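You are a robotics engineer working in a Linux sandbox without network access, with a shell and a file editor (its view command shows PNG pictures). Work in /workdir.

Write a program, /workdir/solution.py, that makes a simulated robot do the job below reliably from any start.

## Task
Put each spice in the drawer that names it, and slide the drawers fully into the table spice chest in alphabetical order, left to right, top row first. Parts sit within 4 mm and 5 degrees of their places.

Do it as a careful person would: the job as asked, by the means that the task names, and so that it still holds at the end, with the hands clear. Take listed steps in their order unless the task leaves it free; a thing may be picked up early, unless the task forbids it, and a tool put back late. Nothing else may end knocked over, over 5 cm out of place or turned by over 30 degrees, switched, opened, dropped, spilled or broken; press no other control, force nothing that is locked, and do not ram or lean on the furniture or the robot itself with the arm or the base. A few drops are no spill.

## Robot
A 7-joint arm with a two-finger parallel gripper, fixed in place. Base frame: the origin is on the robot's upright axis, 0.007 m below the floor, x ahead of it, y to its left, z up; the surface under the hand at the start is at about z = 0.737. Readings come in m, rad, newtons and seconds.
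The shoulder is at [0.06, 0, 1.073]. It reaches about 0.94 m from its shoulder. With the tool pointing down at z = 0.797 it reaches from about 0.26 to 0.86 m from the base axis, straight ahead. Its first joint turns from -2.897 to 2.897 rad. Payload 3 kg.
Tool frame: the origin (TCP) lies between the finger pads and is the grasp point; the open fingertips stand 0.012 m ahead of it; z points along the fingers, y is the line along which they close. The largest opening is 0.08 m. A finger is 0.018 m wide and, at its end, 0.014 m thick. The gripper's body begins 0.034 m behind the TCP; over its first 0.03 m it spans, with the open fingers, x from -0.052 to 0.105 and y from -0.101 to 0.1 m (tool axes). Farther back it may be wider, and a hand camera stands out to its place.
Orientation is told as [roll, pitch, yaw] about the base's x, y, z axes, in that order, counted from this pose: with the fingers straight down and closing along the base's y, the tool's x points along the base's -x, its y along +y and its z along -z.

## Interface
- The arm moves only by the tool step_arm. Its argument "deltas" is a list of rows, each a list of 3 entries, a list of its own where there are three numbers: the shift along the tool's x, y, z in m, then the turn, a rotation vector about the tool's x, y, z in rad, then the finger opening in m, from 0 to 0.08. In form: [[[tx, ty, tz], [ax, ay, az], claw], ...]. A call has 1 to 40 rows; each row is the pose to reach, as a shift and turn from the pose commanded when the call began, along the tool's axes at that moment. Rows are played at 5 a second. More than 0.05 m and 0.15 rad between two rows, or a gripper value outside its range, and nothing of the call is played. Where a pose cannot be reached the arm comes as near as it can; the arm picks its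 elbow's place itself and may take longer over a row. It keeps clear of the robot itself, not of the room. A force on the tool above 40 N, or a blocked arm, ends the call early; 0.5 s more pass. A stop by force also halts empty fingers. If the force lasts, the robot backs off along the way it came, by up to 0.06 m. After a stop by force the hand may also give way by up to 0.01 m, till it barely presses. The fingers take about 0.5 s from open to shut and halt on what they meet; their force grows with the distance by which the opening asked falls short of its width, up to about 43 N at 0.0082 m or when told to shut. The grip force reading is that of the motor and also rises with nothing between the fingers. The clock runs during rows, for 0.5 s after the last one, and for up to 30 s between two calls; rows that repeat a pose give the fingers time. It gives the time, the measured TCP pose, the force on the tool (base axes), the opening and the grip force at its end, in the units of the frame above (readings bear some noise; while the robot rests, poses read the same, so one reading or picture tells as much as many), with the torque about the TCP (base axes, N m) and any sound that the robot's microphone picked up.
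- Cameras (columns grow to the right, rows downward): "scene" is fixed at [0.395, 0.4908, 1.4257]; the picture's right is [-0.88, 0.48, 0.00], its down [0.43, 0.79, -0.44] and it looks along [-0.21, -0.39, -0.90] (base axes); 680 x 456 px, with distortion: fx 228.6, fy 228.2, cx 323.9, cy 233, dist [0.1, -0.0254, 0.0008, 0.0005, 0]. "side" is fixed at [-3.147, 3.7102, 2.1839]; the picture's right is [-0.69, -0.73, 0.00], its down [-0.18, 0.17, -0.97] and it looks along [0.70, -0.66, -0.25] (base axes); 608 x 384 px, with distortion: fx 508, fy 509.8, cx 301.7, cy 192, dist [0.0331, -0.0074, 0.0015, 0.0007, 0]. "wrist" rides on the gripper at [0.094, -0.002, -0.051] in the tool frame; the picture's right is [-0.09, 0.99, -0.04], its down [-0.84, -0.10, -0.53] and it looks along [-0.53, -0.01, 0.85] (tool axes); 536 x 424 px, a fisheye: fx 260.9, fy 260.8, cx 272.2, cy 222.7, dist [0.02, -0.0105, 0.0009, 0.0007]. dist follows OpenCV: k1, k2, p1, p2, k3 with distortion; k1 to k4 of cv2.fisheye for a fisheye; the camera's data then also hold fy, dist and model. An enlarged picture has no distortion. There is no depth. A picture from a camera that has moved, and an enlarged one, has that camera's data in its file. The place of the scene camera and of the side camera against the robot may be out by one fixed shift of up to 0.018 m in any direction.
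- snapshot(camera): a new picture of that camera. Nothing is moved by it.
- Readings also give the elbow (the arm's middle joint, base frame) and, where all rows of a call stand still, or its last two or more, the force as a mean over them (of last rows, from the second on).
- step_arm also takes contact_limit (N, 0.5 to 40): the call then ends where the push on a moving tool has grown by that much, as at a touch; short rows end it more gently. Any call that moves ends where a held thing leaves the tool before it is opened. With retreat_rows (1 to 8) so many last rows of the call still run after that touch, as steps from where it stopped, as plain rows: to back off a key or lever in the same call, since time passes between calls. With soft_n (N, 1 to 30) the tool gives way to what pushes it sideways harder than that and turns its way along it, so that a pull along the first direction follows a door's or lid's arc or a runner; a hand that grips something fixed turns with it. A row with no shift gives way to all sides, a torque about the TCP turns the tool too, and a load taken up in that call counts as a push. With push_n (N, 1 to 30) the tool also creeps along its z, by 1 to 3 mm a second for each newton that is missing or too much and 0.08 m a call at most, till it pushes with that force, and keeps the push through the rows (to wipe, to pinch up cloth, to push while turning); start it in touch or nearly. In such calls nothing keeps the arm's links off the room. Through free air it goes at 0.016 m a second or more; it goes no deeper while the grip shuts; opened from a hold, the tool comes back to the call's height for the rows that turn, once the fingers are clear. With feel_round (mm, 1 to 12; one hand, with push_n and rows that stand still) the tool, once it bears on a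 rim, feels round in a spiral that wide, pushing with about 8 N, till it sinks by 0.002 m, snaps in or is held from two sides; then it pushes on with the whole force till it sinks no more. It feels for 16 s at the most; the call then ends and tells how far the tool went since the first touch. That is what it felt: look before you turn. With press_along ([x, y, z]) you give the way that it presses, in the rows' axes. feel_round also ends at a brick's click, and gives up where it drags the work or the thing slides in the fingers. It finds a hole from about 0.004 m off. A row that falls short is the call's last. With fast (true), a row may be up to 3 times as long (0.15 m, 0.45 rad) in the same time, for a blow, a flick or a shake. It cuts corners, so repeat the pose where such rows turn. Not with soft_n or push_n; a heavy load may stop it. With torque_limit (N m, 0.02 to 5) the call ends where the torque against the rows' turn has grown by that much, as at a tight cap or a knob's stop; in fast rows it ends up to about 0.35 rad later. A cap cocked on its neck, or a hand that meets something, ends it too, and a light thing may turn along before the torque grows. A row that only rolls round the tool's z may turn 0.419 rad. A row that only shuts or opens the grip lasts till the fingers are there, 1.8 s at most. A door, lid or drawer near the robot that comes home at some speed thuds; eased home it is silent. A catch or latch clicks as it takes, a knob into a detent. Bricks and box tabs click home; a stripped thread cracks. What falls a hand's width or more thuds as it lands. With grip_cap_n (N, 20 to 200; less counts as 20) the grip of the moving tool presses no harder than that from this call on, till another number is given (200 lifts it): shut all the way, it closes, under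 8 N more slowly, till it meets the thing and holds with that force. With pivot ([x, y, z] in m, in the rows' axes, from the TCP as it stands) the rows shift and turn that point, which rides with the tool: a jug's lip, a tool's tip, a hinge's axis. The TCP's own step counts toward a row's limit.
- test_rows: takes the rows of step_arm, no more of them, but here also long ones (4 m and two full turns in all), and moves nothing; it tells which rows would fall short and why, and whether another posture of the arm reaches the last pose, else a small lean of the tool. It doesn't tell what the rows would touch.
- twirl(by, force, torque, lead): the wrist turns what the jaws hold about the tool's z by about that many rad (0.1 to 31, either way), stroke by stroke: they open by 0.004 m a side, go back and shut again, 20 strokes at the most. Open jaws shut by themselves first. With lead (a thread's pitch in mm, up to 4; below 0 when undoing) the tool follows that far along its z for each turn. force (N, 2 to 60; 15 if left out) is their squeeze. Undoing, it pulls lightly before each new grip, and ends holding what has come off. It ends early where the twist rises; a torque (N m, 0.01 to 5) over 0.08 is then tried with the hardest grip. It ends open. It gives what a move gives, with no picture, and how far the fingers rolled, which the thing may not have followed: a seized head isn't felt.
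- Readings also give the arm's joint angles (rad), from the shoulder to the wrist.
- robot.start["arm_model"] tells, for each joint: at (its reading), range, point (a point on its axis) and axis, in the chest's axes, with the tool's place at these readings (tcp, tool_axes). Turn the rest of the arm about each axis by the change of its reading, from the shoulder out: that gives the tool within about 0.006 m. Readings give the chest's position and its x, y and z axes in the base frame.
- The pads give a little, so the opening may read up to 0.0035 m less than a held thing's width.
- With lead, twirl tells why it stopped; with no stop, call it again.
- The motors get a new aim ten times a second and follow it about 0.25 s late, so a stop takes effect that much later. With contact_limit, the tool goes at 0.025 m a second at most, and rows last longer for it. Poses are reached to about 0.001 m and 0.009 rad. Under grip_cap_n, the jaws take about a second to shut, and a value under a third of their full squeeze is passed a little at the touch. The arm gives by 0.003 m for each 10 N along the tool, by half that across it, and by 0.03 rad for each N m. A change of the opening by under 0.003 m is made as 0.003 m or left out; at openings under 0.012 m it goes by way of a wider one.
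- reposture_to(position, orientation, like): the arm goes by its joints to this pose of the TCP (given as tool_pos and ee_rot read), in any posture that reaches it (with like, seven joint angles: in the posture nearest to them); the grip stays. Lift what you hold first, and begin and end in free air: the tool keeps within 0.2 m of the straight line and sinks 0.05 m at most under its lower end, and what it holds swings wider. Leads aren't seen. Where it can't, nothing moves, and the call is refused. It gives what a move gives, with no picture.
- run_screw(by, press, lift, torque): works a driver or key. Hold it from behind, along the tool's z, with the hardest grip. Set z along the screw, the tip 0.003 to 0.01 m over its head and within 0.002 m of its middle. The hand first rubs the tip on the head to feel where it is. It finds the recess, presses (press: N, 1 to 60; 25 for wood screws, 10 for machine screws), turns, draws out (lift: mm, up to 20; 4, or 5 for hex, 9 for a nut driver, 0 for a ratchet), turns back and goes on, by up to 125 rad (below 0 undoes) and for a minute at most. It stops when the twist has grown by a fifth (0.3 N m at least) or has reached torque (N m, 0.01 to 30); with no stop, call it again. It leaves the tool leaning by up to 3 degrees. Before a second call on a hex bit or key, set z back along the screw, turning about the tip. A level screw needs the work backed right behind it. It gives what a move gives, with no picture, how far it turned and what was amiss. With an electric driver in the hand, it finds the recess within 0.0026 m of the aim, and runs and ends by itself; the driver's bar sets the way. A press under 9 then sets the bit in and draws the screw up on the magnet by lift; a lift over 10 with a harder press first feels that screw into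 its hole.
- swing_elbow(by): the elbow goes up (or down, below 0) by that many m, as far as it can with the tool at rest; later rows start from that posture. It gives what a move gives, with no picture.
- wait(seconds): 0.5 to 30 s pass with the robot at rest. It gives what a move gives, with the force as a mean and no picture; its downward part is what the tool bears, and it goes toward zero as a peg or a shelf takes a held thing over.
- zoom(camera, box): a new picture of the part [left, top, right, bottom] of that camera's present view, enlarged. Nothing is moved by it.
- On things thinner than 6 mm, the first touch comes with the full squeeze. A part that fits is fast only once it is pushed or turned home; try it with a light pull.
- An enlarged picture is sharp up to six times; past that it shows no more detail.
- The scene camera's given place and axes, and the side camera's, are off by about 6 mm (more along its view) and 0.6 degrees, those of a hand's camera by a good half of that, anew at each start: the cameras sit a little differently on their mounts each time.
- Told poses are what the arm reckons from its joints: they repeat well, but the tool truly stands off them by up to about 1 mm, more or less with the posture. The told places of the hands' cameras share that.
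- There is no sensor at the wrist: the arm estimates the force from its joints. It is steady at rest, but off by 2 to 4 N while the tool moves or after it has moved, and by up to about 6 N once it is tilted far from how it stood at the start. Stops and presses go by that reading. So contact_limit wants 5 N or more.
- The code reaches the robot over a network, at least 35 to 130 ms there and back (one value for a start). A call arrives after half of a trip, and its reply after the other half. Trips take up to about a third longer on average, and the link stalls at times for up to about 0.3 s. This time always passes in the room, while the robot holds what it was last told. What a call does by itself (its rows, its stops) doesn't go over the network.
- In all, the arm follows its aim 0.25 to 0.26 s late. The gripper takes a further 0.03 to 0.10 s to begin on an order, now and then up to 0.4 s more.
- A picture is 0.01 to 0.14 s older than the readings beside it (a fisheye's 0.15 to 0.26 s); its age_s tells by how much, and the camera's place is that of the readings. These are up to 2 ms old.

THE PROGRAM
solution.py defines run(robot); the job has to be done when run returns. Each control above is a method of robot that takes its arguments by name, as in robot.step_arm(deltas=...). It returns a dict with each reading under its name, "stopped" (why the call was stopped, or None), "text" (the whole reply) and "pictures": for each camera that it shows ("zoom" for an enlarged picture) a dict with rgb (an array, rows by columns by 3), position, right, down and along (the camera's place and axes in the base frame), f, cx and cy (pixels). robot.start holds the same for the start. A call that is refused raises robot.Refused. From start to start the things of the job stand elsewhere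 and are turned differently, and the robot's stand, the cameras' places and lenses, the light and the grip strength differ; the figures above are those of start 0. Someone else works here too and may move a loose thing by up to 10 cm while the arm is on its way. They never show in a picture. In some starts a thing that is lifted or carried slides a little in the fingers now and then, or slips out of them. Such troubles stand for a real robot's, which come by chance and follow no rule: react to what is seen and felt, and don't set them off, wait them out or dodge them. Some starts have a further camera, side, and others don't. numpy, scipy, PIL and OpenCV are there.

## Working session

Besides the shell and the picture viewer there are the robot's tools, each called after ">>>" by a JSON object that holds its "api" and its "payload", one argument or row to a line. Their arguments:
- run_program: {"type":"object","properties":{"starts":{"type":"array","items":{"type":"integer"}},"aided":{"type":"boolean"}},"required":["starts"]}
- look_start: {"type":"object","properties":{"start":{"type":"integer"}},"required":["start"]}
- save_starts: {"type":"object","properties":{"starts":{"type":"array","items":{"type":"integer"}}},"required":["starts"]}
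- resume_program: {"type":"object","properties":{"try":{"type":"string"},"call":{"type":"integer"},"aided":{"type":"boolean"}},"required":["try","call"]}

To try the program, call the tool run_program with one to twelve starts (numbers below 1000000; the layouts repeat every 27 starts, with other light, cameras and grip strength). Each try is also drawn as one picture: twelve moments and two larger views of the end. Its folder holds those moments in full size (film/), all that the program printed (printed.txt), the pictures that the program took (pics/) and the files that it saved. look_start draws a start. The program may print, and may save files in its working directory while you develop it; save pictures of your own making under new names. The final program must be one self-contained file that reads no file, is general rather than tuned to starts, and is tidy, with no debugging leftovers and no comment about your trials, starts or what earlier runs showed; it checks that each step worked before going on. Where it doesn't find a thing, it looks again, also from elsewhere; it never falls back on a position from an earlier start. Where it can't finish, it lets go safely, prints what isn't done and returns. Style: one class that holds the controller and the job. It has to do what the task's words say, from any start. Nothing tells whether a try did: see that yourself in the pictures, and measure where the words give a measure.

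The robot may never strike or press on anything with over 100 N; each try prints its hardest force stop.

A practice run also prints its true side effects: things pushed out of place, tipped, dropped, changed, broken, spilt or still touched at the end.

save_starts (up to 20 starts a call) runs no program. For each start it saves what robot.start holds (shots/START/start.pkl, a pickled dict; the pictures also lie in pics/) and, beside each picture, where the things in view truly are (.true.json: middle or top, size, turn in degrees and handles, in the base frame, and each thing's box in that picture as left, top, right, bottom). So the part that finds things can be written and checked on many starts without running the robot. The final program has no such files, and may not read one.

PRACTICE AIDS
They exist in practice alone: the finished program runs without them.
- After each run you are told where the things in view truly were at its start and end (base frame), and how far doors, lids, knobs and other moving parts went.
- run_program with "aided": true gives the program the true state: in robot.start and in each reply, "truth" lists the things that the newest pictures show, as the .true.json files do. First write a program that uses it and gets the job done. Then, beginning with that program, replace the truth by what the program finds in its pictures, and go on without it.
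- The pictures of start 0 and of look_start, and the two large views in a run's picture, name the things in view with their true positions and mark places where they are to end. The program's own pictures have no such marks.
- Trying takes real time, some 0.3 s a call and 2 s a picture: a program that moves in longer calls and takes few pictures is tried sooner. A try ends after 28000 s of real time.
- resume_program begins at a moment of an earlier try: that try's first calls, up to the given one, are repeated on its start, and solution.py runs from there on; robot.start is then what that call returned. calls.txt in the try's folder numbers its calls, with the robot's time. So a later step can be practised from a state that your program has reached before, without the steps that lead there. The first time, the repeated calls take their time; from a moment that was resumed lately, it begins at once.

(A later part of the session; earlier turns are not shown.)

View /workdir/view/a.png

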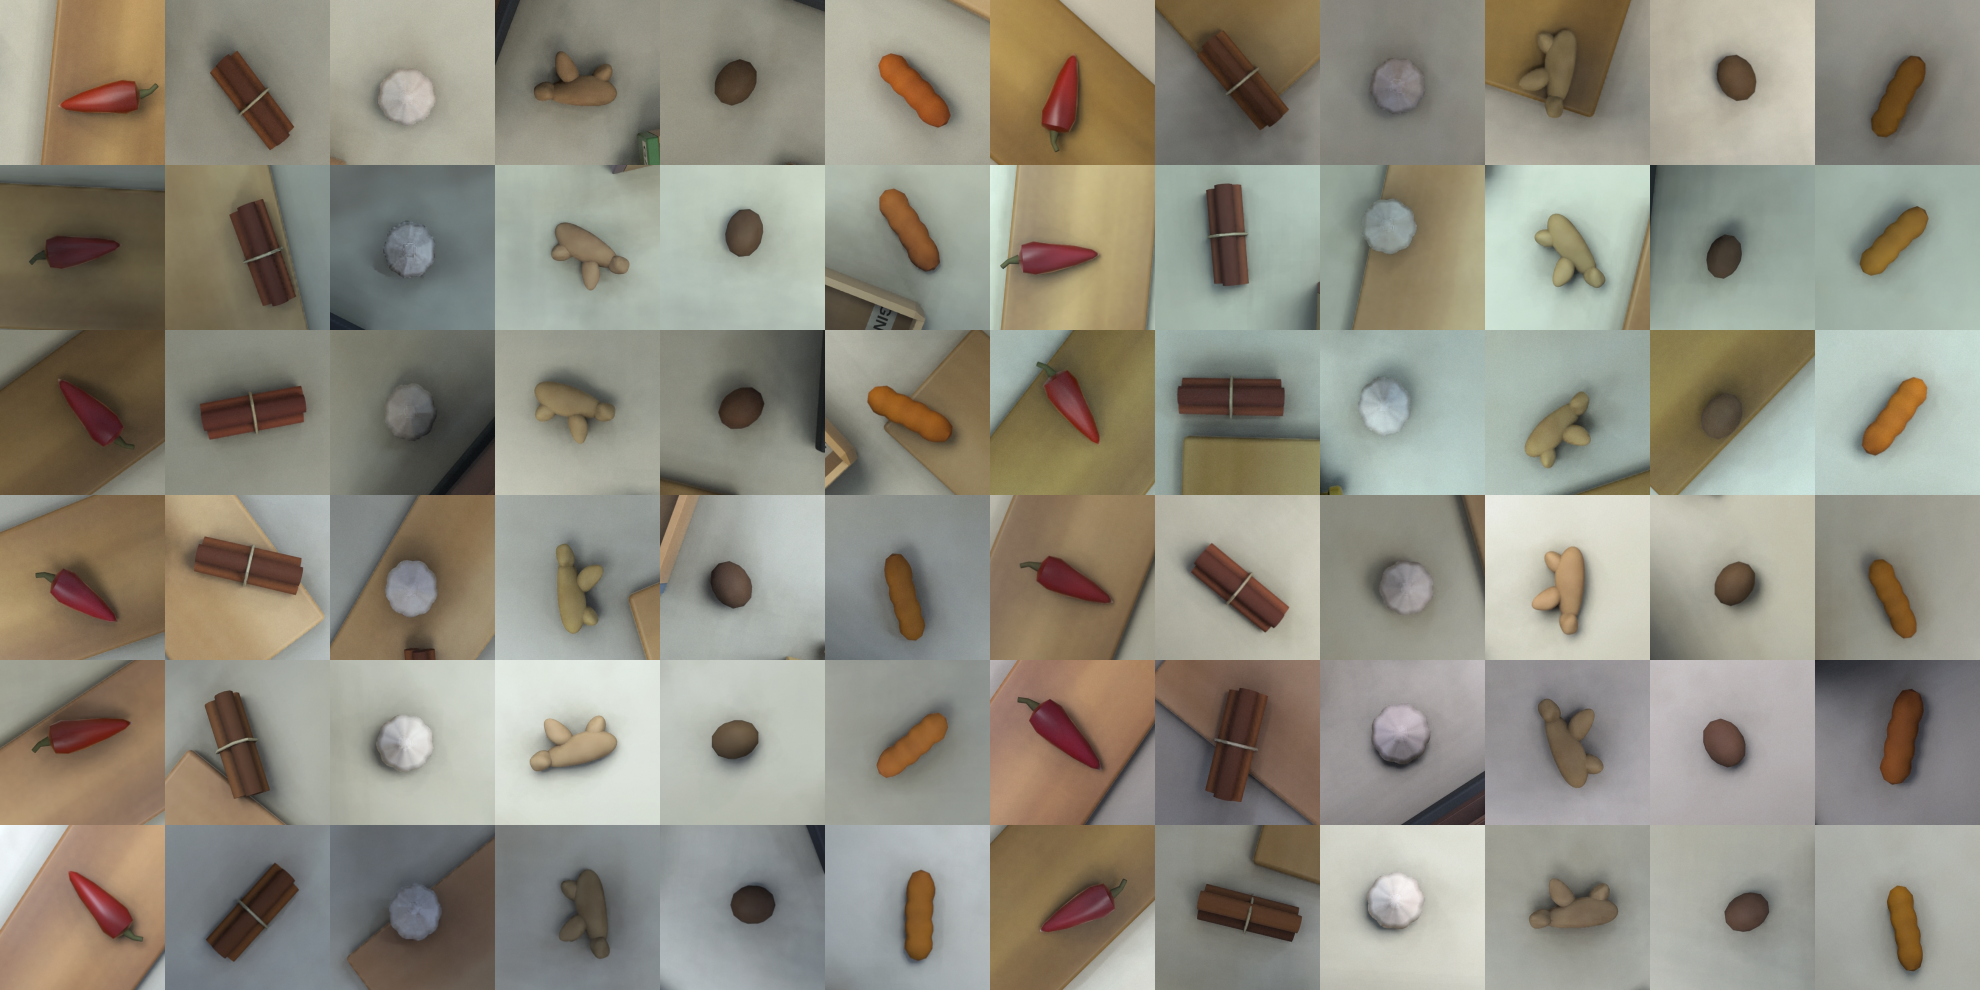

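View /workdir/view/b.png

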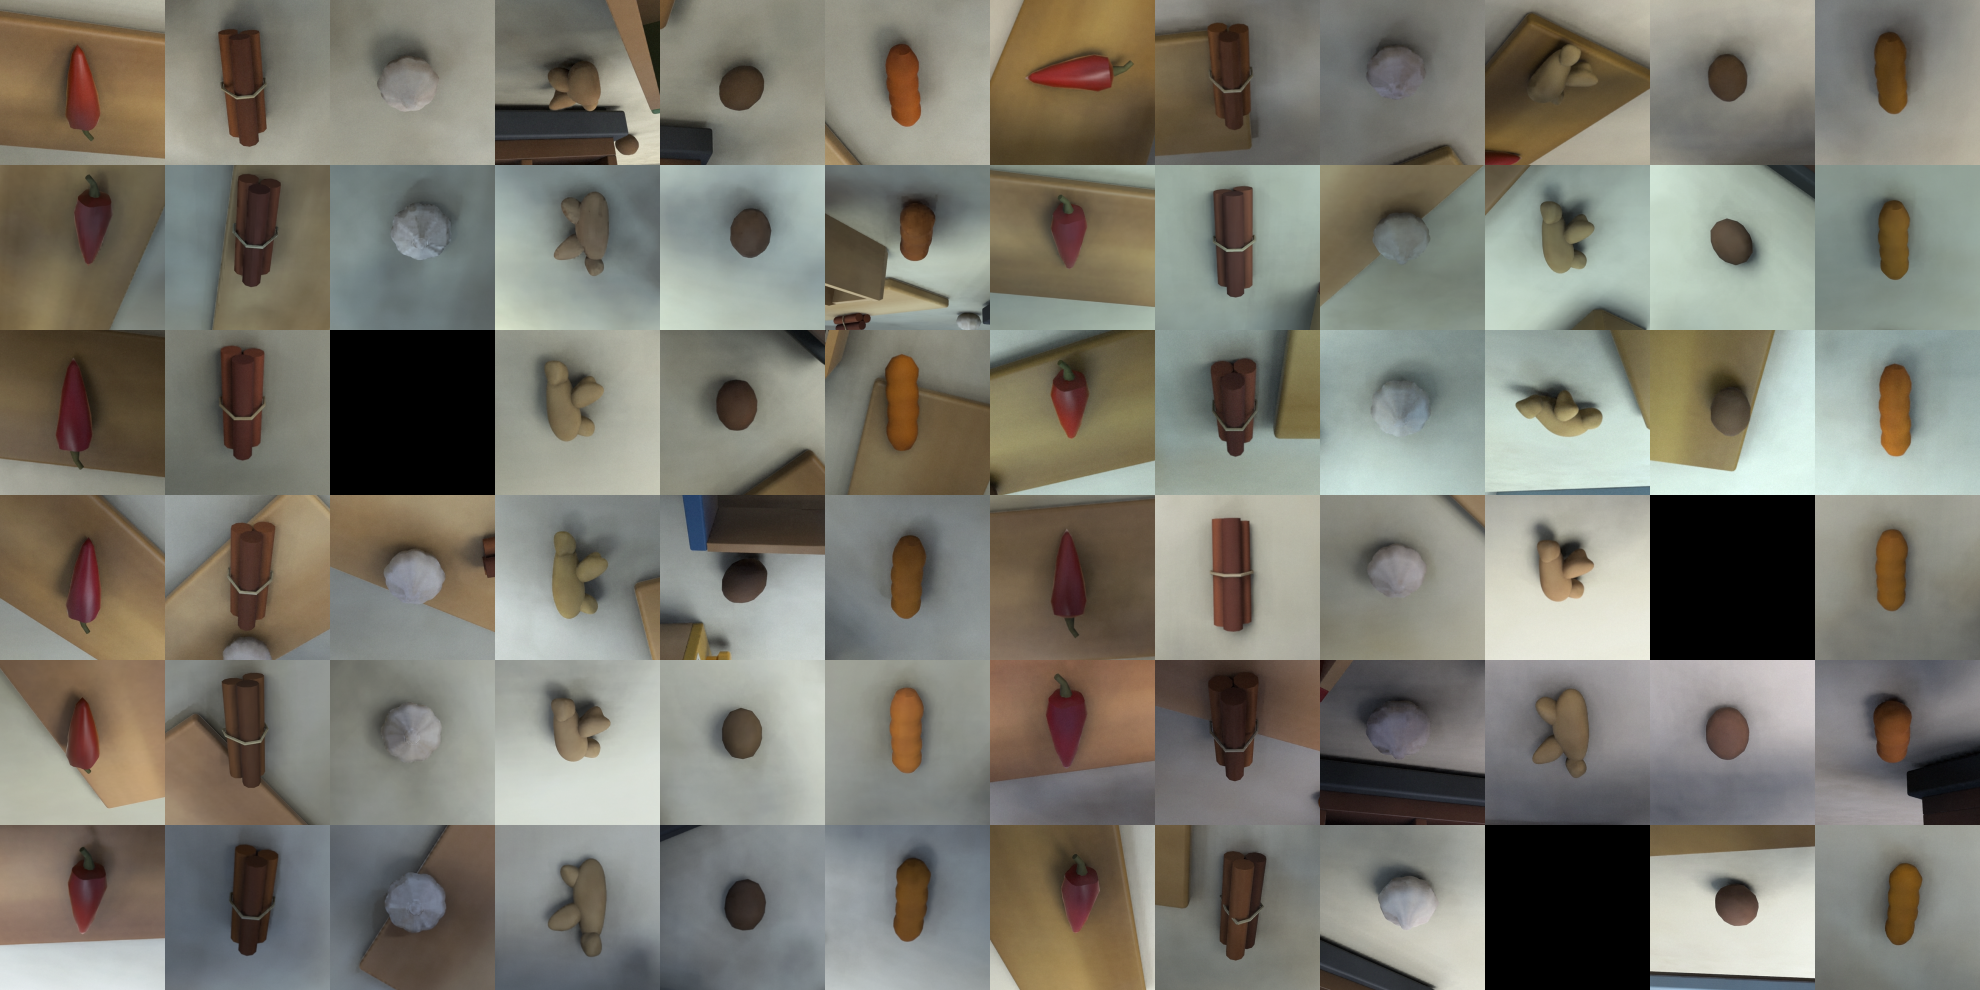

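View /workdir/view/c.png

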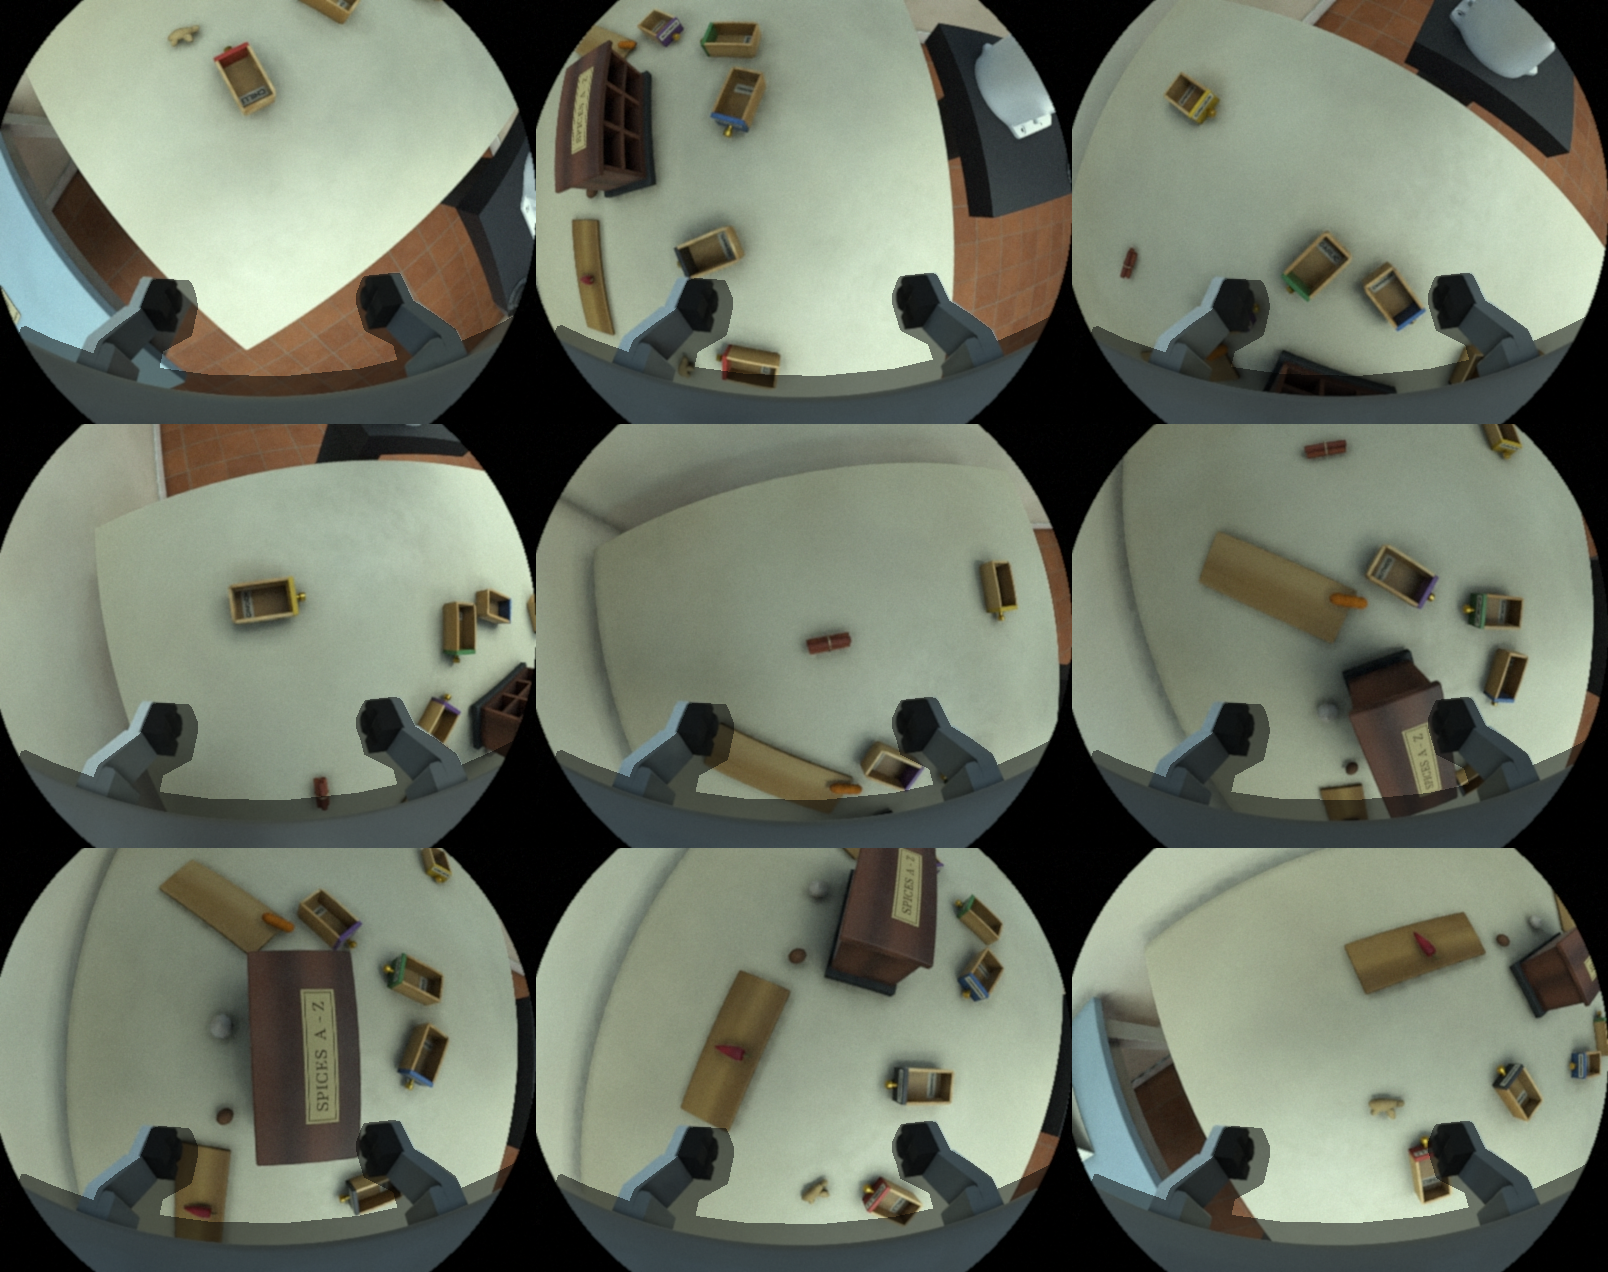

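```bash
cd /workdir && ls -la . src dev data && cat src/a_head.py src/b_models.py
```

```text
.:
total 68
drwxr-xr-x 10 agent agent  4096 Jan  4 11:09 .
drwxr-xr-x 22 root  root   4096 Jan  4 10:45 ..
drwxr-xr-x  2 agent agent  4096 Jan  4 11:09 data
drwxr-xr-x  2 agent agent  4096 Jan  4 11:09 dev
drwxr-xr-x  2 agent agent  4096 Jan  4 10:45 pics
drwxr-xr-x 18 agent agent  4096 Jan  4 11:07 runs
drwxr-xr-x 42 agent agent  4096 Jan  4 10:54 shots
-rw-r--r--  1 agent agent 28471 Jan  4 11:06 solution.py
drwxr-xr-x  2 agent agent  4096 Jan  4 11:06 src
drwxr-xr-x  3 agent agent  4096 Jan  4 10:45 start0
drwxr-xr-x  2 agent agent  4096 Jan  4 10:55 view

data:
total 184216
drwxr-xr-x  2 agent agent     4096 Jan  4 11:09 .
drwxr-xr-x 10 agent agent     4096 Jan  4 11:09 ..
-rw-r--r--  1 agent agent 18348822 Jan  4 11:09 0.pkl
-rw-r--r--  1 agent agent 16473087 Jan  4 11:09 1.pkl
-rw-r--r--  1 agent agent 13846230 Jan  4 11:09 10.pkl
-rw-r--r--  1 agent agent 16192079 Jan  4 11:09 11.pkl
-rw-r--r--  1 agent agent 13522028 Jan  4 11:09 2.pkl
-rw-r--r--  1 agent agent 12944726 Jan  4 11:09 3.pkl
-rw-r--r--  1 agent agent 16627562 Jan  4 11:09 4.pkl
-rw-r--r--  1 agent agent 18740781 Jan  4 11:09 5.pkl
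-rw-r--r--  1 agent agent 16996505 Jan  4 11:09 6.pkl
-rw-r--r--  1 agent agent 15419044 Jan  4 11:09 7.pkl
-rw-r--r--  1 agent agent 12939004 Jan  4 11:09 8.pkl
-rw-r--r--  1 agent agent 16553164 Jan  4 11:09 9.pkl

dev:
total 88
drwxr-xr-x  2 agent agent  4096 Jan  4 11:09 .
drwxr-xr-x 10 agent agent  4096 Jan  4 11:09 ..
-rw-r--r--  1 agent agent  2391 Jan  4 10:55 base0.py
-rwxr-xr-x  1 agent agent   119 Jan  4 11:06 build.sh
-rw-r--r--  1 agent agent  3190 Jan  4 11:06 collect.py
-rw-r--r--  1 agent agent 25281 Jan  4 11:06 core.py
-rw-r--r--  1 agent agent   818 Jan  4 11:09 dl.py
-rw-r--r--  1 agent agent  1132 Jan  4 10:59 m2.py
-rw-r--r--  1 agent agent  5471 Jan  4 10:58 measure.py
-rw-r--r--  1 agent agent   875 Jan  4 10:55 mont.py
-rw-r--r--  1 agent agent  1303 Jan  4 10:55 stats.py
-rw-r--r--  1 agent agent   818 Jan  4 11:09 t1.py
-rw-r--r--  1 agent agent   712 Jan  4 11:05 t_ortho.py
-rw-r--r--  1 agent agent   705 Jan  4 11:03 t_post.py
-rw-r--r--  1 agent agent  1253 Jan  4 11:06 t_table.py

src:
total 44
drwxr-xr-x  2 agent agent  4096 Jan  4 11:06 .
drwxr-xr-x 10 agent agent  4096 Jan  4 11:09 ..
-rw-r--r--  1 agent agent  3002 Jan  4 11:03 a_head.py
-rw-r--r--  1 agent agent   521 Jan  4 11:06 b_models.py
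-rw-r--r--  1 agent agent 17598 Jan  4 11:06 c_arm.py
-rw-r--r--  1 agent agent  4160 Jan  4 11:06 d_table.py
"""Fill six spice drawers and slide them into the spice chest in alphabetical order."""

from itertools import product
from types import SimpleNamespace

import cv2
import numpy as np
from scipy import ndimage
from scipy.optimize import linear_sum_assignment
from scipy.spatial.transform import Rotation

MM = 1e-3
NAMES = sorted(["chilli", "cinnamon", "garlic", "ginger", "nutmeg", "turmeric"])
UP = np.array([0.0, 0.0, 1.0])
FINGERS_DOWN = np.diag([-1.0, 1.0, -1.0, 1.0])
WIDE_OPEN = 0.08


# Frames: 4 x 4 matrices, single or stacked.

def frame(position=(0.0, 0.0, 0.0), turn=(0.0, 0.0, 0.0)):
    """The frame at a position, turned by a rotation vector."""
    position, turn = np.broadcast_arrays(np.asarray(position, float), np.asarray(turn, float))
    out = np.zeros(position.shape[:-1] + (4, 4))
    matrices = Rotation.from_rotvec(turn.reshape(-1, 3).copy()).as_matrix()
    out[..., :3, :3] = matrices.reshape(out.shape[:-2] + (3, 3))
    out[..., :3, 3] = position
    out[..., 3, 3] = 1.0
    return out


def about(axis, angle):
    """A turn about the axis 0, 1 or 2."""
    return frame(turn=np.multiply.outer(angle, np.eye(3)[axis]))


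def place(pose, points):
    """Points of a frame, told in the frame's parent."""
    points = np.asarray(points, float)
    origin = pose[..., :3, 3] if points.ndim == 1 else pose[..., None, :3, 3]
    return points @ np.swapaxes(pose[..., :3, :3], -1, -2) + origin


def unit(vectors):
    return vectors / (np.linalg.norm(vectors, axis=-1, keepdims=True) + 1e-12)


def dot(a, b):
    return np.sum(a * b, axis=-1)


def wrap(angle, period=2 * np.pi):
    return (angle + period / 2) % period - period / 2


def heading(angle):
    return np.stack([np.cos(angle), np.sin(angle), np.zeros_like(angle)], axis=-1)


def yaw_of(pose):
    """How far a roughly upright frame is turned about the vertical."""
    return np.arctan2(pose[..., 1, 0] - pose[..., 0, 1], pose[..., 0, 0] + pose[..., 1, 1])


def turn_of(pose):
    return Rotation.from_matrix(pose[..., :3, :3]).as_rotvec()


def gap(a, b):
    """The distance and the angle between frames."""
    between = np.linalg.inv(a) @ b
    return np.linalg.norm(between[..., :3, 3], axis=-1), np.linalg.norm(turn_of(between), axis=-1)


def grid(*axes):
    """All combinations of the values, as one flat array for each axis."""
    return [values.ravel() for values in np.meshgrid(*axes, indexing="ij")]


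def box_skin(low, high, spacing):
    """Points that cover the surface of a box."""
    axes = [np.linspace(a, b, int(np.ceil((b - a) / spacing)) + 1) for a, b in zip(low, high)]
    points = np.stack(grid(*axes), axis=1)
    return points[(np.isclose(points, low) | np.isclose(points, high)).any(axis=1)]


def box_distance(points, low, high):
    """The signed distance of points from a box."""
    beyond = np.maximum(low - points, points - high)
    outside = np.maximum(beyond, 0.0)
    return np.sqrt(np.einsum("...i,...i", outside, outside)) + np.minimum(beyond.max(axis=-1), 0.0)


TABLE_HALF = np.array([0.43, 0.65])


def edge_tensor(image, faint, blur=0.8):
    """For each pixel the direction of its colour edge as (xx, xy, yy), of trace 1 where well above faint."""
    tone = cv2.GaussianBlur(np.log(image + 12.0), (0, 0), blur)
    dx, dy = cv2.Sobel(tone, -1, 1, 0, scale=1 / 8), cv2.Sobel(tone, -1, 0, 1, scale=1 / 8)
    tensor = np.stack([(dx * dx).mean(axis=2), (dx * dy).mean(axis=2), (dy * dy).mean(axis=2)], axis=-1)
    return tensor / (tensor[..., :1] + tensor[..., 2:] + faint ** 2)
```

```bash
cd /workdir && cat src/c_arm.py
```

```text
class SpiceChestJob:
    """The controller of the arm, its sight, and the job."""

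    def __init__(self, robot):
        self.robot = robot
        self.note(robot.start)
        self.aim = self.tool.copy()
        self.claw = WIDE_OPEN
        self.measure_arm(robot.start)
        self.mount_error = np.eye(4)
        self.lens = self.as_view(robot.start["pictures"]["wrist"])
        self.mount = np.linalg.inv(self.tool) @ self.lens.told
        self.hand_skin = self.outline_hand()
        self.table = self.shoulder[2] - 0.343
        self.table_pose = None
        self.scale = 1.03
        self.things = {}
        self.held = None

    # The arm's model.

    def measure_arm(self, start):
        """Take the links' lengths from the arm's own description."""
        model = start["arm_model"]
        points, axes = np.array(model["point"]), np.array(model["axis"])
        hand = np.array(model["tcp"]) - points[5]
        self.shoulder = points[1] + start["chest position"]
        self.limits = np.array(model["range"])
        self.upper_arm = np.linalg.norm(points[3] - points[1])
        self.forearm = np.linalg.norm(points[5] - points[3])
        self.forearm_kink = np.arccos(unit(points[5] - points[3]) @ axes[4])
        self.hand_length = hand @ axes[6]
        self.hand_offset = np.linalg.norm(hand - self.hand_length * axes[6])

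    def bearing(self, points):
        return np.arctan2(points[..., 1] - self.shoulder[1], points[..., 0] - self.shoulder[0])

    def radius(self, points):
        return np.linalg.norm(points[..., :2] - self.shoulder[:2], axis=-1)

    def posture(self, poses):
        """The easiest posture for each tool pose. Its strain is infinite where there is none."""
        roll = np.linspace(self.limits[6, 0] + 0.03, self.limits[6, 1] - 0.03, 72)
        x, y, z, tcp = (poses[:, None, :3, k] for k in range(4))
        outward = y * np.sin(roll)[:, None] - x * np.cos(roll)[:, None]
        hinge = np.cross(outward, z)
        wrist = tcp - self.hand_length * z - self.hand_offset * outward
        span = np.linalg.norm(wrist - self.shoulder, axis=-1)
        line = unit(wrist - self.shoulder)
        left = unit(np.cross(UP, line))
        over = np.cross(line, left)
        opening = np.arccos(np.clip(
            (span ** 2 + self.forearm ** 2 - self.upper_arm ** 2) / (2 * span * self.forearm), -1, 1))
        dip = opening + self.forearm_kink
        sideways, upwards = dot(hinge, left), dot(hinge, over)
        needed = dot(hinge, line) / np.tan(dip) / (np.hypot(sideways, upwards) + 1e-9)
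        swing = wrap(np.arcsin(np.clip(needed, -1, 1)) - np.arctan2(upwards, sideways))
        crest = over * np.cos(swing)[..., None] + left * np.sin(swing)[..., None]
        along = line * np.cos(dip)[..., None] - crest * np.sin(dip)[..., None]
        twist = np.arccos(np.clip(dot(hinge, np.cross(crest, line)), -1, 1))
        bend = np.arctan2(dot(along, outward), dot(along, z))
        slack = self.upper_arm + self.forearm - span
        spare_roll = np.minimum(roll - self.limits[6, 0], self.limits[6, 1] - roll)
        strain = (2.0 * swing ** 2 + 0.5 * twist ** 2 + np.exp(-spare_roll / 0.15)
                  + np.exp(-np.maximum(slack, 0) / 0.01))
        strain[(slack < 1.0 * MM) | (span < 0.24) | (abs(needed) > 1) | (abs(swing) > 0.9)
               | (twist > 1.9) | (bend < self.limits[5, 0] + 0.1) | (bend > 2.3)] = np.inf
        best = np.arange(len(poses)), strain.argmin(axis=1)
        return SimpleNamespace(strain=strain[best], roll=roll[best[1]], wrist=wrist[best],
                               hinge=hinge[best], along=along[best], bend=bend[best])

    def outline_hand(self):
        """Points on the hand without its fingers, in the tool frame."""
        camera = frame((0.09, 0, -0.05)) @ about(1, -0.57)
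        angle, depth = grid(np.arange(12) * np.pi / 6, np.linspace(-0.29, -0.11, 7))
        return np.vstack([
            box_skin((-0.021, -0.103, -0.115), (0.021, 0.103, -0.034), 0.021),
            box_skin((-0.053, -0.016, -0.084), (-0.03, 0.016, -0.044), 0.016),
            place(camera, box_skin((-0.016, -0.015, -0.03), (0.014, 0.015, -0.002), 0.015)),
            np.linspace((0.03, 0, -0.082), (0.075, 0, -0.064), 4),
            0.046 * heading(angle) + np.outer(depth, UP)])

    @staticmethod
    def outline_fingers(opening):
        """Points on both fingers at an opening, in the tool frame."""
        sections = [(12, 6, 0, 14.5), (9, 9, 0, 14.5), (1, 9, 0, 14.5), (-6, 9, 0, 14.5),
                    (-15, 10, 12, 21), (-24, 10.5, 12, 27), (-33, 10.5, 12, 27)]
        return np.array([(x * MM, side * (opening / 2 + y * MM), z * MM)
                         for z, half, inner, outer in sections for side in (-1, 1)
                         for x in (-half, 0, half) for y in (inner, outer)])

    def clearance(self, points, ignore=(), table=True):
        """How far each point is from the table and from the things on it."""
        nearest = points[..., 2] - self.table if table else np.ones(points.shape[:-1])
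        nearest = np.minimum(nearest, 0.1)
        if self.table_pose is not None:
            x, y, z = np.moveaxis(place(np.linalg.inv(self.table_pose), points), -1, 0)
            to_walls = np.minimum(TABLE_HALF[0] - x, TABLE_HALF[1] + y)
            nearest = np.minimum(nearest, to_walls + np.interp(z, (0.14, 0.2), (0.02, -0.02)))
        for name, thing in self.things.items():
            if name in ignore or thing is self.held:
                continue
            low, high = thing.bounds * self.scale
            offset = points - place(thing.pose, (low + high) / 2)
            near = np.einsum("...i,...i", offset, offset) < (nearest.clip(0) + np.linalg.norm(high - low) / 2) ** 2
            local = place(np.linalg.inv(thing.pose), points[near])
            for low, high in thing.boxes * self.scale:
                nearest[near] = np.minimum(nearest[near], box_distance(local, low, high))
        return nearest

    def arm_clearance(self, posture):
        """How far the wrist and the forearm are from everything, for each posture."""
        aside, back, size = np.array([(0, 0, 0.052), (0.04, 0, 0.055), (0.08, 0, 0.055), (0.085, 0.06, 0.04),
                                      (0.08, 0.12, 0.035), (0.04, 0.18, 0.05), (0, 0.24, 0.06), (0, 0.32, 0.06)]).T
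        centres = (posture.wrist[:, None] + posture.hinge[:, None] * aside[:, None]
                   - posture.along[:, None] * back[:, None])
        return (self.clearance(centres) - size).min(axis=1)

    # Moving.

    def note(self, reply):
        """Keep the readings of a reply."""
        self.reply = reply
        turn = Rotation.from_euler("xyz", reply["ee_rot"]).as_rotvec()
        self.tool = frame(reply["tool_pos"], turn) @ FINGERS_DOWN
        self.opening = reply["opening"]

    def as_rows(self, poses):
        relative = np.linalg.inv(self.aim) @ poses
        return [[shift.tolist(), turn.tolist(), float(self.claw)]
                for shift, turn in zip(relative[:, :3, 3], turn_of(relative))]

    def play(self, poses, **options):
        """Move through poses that lie a row apart. True if the tool got to the last one."""
        while len(poses):
            count = min(40, len(poses))
            count = max(1, int(np.cumprod(gap(self.aim, poses[:count])[1] < 3.0).sum()))
            self.note(self.robot.step_arm(deltas=self.as_rows(poses[:count]), **options))
            self.aim, poses = poses[count - 1], poses[count:]
            distance, angle = gap(self.aim, self.tool)
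            if self.reply["stopped"] or distance > 4 * MM or angle > 0.04:
                self.aim = self.tool.copy()
                return False
            drift = np.linalg.inv(self.aim) @ self.tool
            self.aim = self.aim @ frame(0.25 * drift[:3, 3], 0.25 * turn_of(drift))
        return True

    def slide(self, goal, step=0.02, rest=1, **options):
        """Move straight to a pose, by at most a step in each row."""
        whole = np.linalg.inv(self.aim) @ goal
        distance, angle = gap(self.aim, goal)
        count = int(np.ceil(max(distance / step, angle / min(0.12, 6 * step), 1)))
        share = np.minimum(np.arange(1, count + rest + 1) / count, 1.0)[:, None]
        return self.play(self.aim @ frame(share * whole[:3, 3], share * turn_of(whole)), **options)

    def set_claw(self, opening, rows=2, **options):
        self.claw = float(np.clip(opening, 0.0, WIDE_OPEN))
        self.note(self.robot.step_arm(deltas=self.as_rows(np.stack([self.aim] * rows)), **options))

    def as_station(self, pose, roll):
        """A pose as radius, bearing, height, yaw against the bearing (on the wrist's side) and lean."""
        position, upright = pose[:3, 3], pose @ FINGERS_DOWN
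        yaw, bearing = yaw_of(upright), self.bearing(position)
        lean = turn_of(about(2, -yaw) @ upright)
        return np.array([self.radius(position), bearing, position[2], wrap(yaw - bearing + roll) - roll, *lean[:2]])

    def through(self, stations, step):
        """The rows of a smooth way through stations."""
        def poses(at):
            position = self.shoulder * (1, 1, 0) + at[:, :1] * heading(at[:, 1]) + at[:, 2:3] * UP
            lean = frame(turn=np.pad(at[:, 4:], ((0, 0), (0, 1))))
            return frame(position) @ about(2, at[:, 1] + at[:, 3]) @ lean @ FINGERS_DOWN

        fine = np.vstack([np.linspace(a, b, 12) for a, b in zip(stations, stations[1:])])
        way = poses(fine)
        distance, angle = gap(way[:-1], way[1:])
        rows = np.r_[0, np.cumsum(np.maximum(distance / step, angle / min(0.14, 5 * step)) + 1e-9)]
        count = int(rows[-1]) + 3
        pace = np.minimum(np.minimum(np.arange(1, count + 1), np.arange(count, 0, -1)) / 3, 1.0)
        at = np.cumsum(pace) / pace.sum() * rows[-1]
        return poses(np.stack([np.interp(at, rows, column) for column in fine.T], axis=1))

    def routes(self, goal, step):
        """Clear ways to a pose, the plainest first. A load is kept from passing over other things."""
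        start = self.as_station(self.aim, self.reply["joint angles"][6])
        end = self.as_station(goal, self.posture(goal[None]).roll[0])
        skin = np.vstack([self.hand_skin, self.outline_fingers(max(self.opening, self.claw))])
        load = np.zeros((0, 3))
        if self.held:
            load = place(self.held.in_hand, box_skin(*self.held.bounds * self.scale, 0.016))
        skin = np.vstack([skin, load])
        ends = np.stack([self.aim, goal])
        room_at_ends = self.clearance(place(ends, skin)).min(axis=1)
        arm_room = min(0.02, self.arm_clearance(self.posture(ends)).min() - 5 * MM)
        lowest = min(start[2], end[2])
        levels = [None, max(start[2], end[2])] + [self.table + h for h in (0.1, 0.14, 0.19, 0.25)
                                                  if self.table + h > lowest + 0.015]
        plans = []
        for level, first, last in product(levels, *[(0, 0.06, -0.06, 0.12, -0.12, 0.2, 0.3)] * 2):
            stations = np.array([start, start, start, end, end, end])
            if level is not None:
                stations[1:5, 2] = np.maximum(stations[1:5, 2], level)
            stations[2:4, 0] -= first, last
            if any(shift and radius < 0.3 for shift, radius in zip((first, last), stations[2:4, 0])):
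                continue
            legs = np.diff(stations, axis=0)
            cost = np.hypot(legs[:, 0], legs[:, 1] * stations[1:, 0]).sum() + 0.3 * (abs(first) + abs(last))
            cost += abs(legs[:, 2]).sum() * (8 if self.held else 1)
            if self.held:
                cost += 0.1 * self.overflight(place(self.through(stations, 0.03), load[::3]))
            plans.append((cost, stations))
        for _, stations in sorted(plans, key=lambda plan: plan[0]):
            way = self.through(stations, 0.02)
            posture = self.posture(way)
            if not np.isfinite(posture.strain[2:]).all() or self.arm_clearance(posture).min() < arm_room:
                continue
            from_ends = np.linalg.norm(way[:, None, :3, 3] - ends[:, :3, 3], axis=-1)
            wanted = np.minimum(0.014, (room_at_ends - 1.5 * MM + 0.1 * from_ends).min(axis=1))
            if (self.clearance(place(way, skin)).min(axis=1) >= wanted).all():
                yield self.through(stations, step)

    def overflight(self, points):
        """In how many rows of a way any of the points is above another thing."""
        above = np.zeros(len(points))
        for thing in self.things.values():
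            if thing is not self.held and thing.kind != "board":
                low, high = thing.bounds[:, :2] * self.scale
                distance = box_distance(place(np.linalg.inv(thing.pose), points)[..., :2], low, high)
                above += np.clip(1 - distance.min(axis=1) / 0.025, 0, 1)
        return above.sum()

    def travel(self, goal, rest=2):
        """Go to a pose through free air. True if the tool got there."""
        for attempt in range(3):
            ways = self.routes(goal, 0.022 if self.held else 0.04)
            way = next((way for index, way in enumerate(ways) if index >= attempt), None)
            if way is None:
                return False
            if self.play(np.concatenate([way] + [way[-1:]] * rest)):
                return True
            if self.reply["stopped"]:
                return False
        return False

    # Pictures.

    def as_view(self, picture, on_hand=True):
        """A picture with its camera's data, and a mask of the pixels that the hand leaves free."""
        axes = np.stack([picture["right"], picture["down"], picture["along"]], axis=1)
        view = SimpleNamespace(
            rgb=picture["rgb"], told=frame(picture["position"], Rotation.from_matrix(axes).as_rotvec()),
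            focal=np.array([picture["f"], picture.get("fy", picture["f"])]),
            middle=np.array([picture["cx"], picture["cy"]]), model=picture.get("model"), dist=picture.get("dist"),
            on_hand=on_hand, free=np.ones(picture["rgb"].shape[:2], np.uint8))
        if on_hand:
            tool = np.linalg.inv(self.camera(view)) @ self.tool
            sections = self.outline_fingers(self.opening).reshape(-1, 2, 6, 3)
            parts = [sections[k:k + 2, side].reshape(-1, 3) for k in range(len(sections) - 1) for side in (0, 1)]
            parts += [box_skin((0.0, y, -0.08), (0.021, y + 0.02, -0.034), 1) for y in np.arange(-5, 5) * 0.02]
            for part in parts:
                grown = (part[:, None] + 1.5 * MM * np.vstack([np.eye(3), -np.eye(3)])).reshape(-1, 3)
                cv2.fillConvexPoly(view.free, cv2.convexHull(self.pixels(view, place(tool, grown)).astype(np.int32)), 0)
        return view

    def camera(self, view):
        return view.told @ self.mount_error if view.on_hand else view.told

    @staticmethod
    def pixels(view, points):
        """Where points of the camera's frame show in a view."""
        flat = points[..., :2] / np.maximum(points[..., 2:], 1e-3)
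        if view.model == "fisheye":
            angle = np.arctan2(np.linalg.norm(points[..., :2], axis=-1), points[..., 2])[..., None]
            flat = unit(points[..., :2]) * angle * np.polyval(np.r_[view.dist[::-1], 1.0], angle ** 2)
        elif view.dist is not None:
            flat = flat * np.polyval([view.dist[1], view.dist[0], 1.0], np.minimum(dot(flat, flat), 4.0))[..., None]
        return flat * view.focal + view.middle

    def project(self, view, points):
        return self.pixels(view, place(np.linalg.inv(self.camera(view)), points))

    def snapshot(self):
        return self.as_view(self.robot.snapshot(camera="wrist")["pictures"]["wrist"])

    def close_up(self, target, reach):
        """An enlarged picture of what lies within reach of a point."""
        centre = place(np.linalg.inv(self.tool @ self.mount @ self.mount_error), target)
        across = unit(np.cross(centre, (0, 1, 0)))
        rim = centre + reach * heading(np.arange(16) * np.pi / 8)[:, :2] @ [across, unit(np.cross(centre, across))]
        spots = self.pixels(self.lens, rim)
        size = np.array(self.lens.rgb.shape[1::-1])
        low = np.clip(spots.min(axis=0), 0, size - 40)
        high = np.clip(spots.max(axis=0), low + 39, size - 1)
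        box = [int(value) for value in (*low, *high)]
        return self.as_view(self.robot.zoom(camera="wrist", box=box)["pictures"]["zoom"])

    def go_look(self, target, eye, yaw=None):
        """Bring the hand's camera to a place from which it sees a target, with the hand near a yaw."""
        ahead = unit(target - eye)
        right = unit(np.cross(heading(self.bearing(target)) - 0.5 * UP * np.sign(ahead[2]), ahead) + 1e-6)
        facing = frame(eye)
        facing[:3, :3] = np.stack([right, np.cross(ahead, right), ahead], axis=1)
        spin, nod = grid(np.arange(24) * np.pi / 12, (0.0, 0.2, 0.4))
        poses = facing @ about(2, spin) @ about(0, -nod) @ np.linalg.inv(self.mount @ self.mount_error)
        posture = self.posture(poses)
        skin = np.vstack([self.hand_skin, self.outline_fingers(WIDE_OPEN)])
        room = np.minimum(self.clearance(place(poses, skin)).min(axis=1), self.arm_clearance(posture))
        cost = posture.strain + 0.5 * nod + np.exp(-posture.bend / 0.2) + np.where(room < 0.025, np.inf, 0)
        if yaw is None:
            cost += 0.3 * abs(posture.roll - self.reply["joint angles"][6])
        else:
            cost += 1.5 * abs(wrap(yaw_of(poses @ FINGERS_DOWN) - yaw))
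        return any(np.isfinite(cost[index]) and self.travel(poses[index]) for index in np.argsort(cost)[:3])
```

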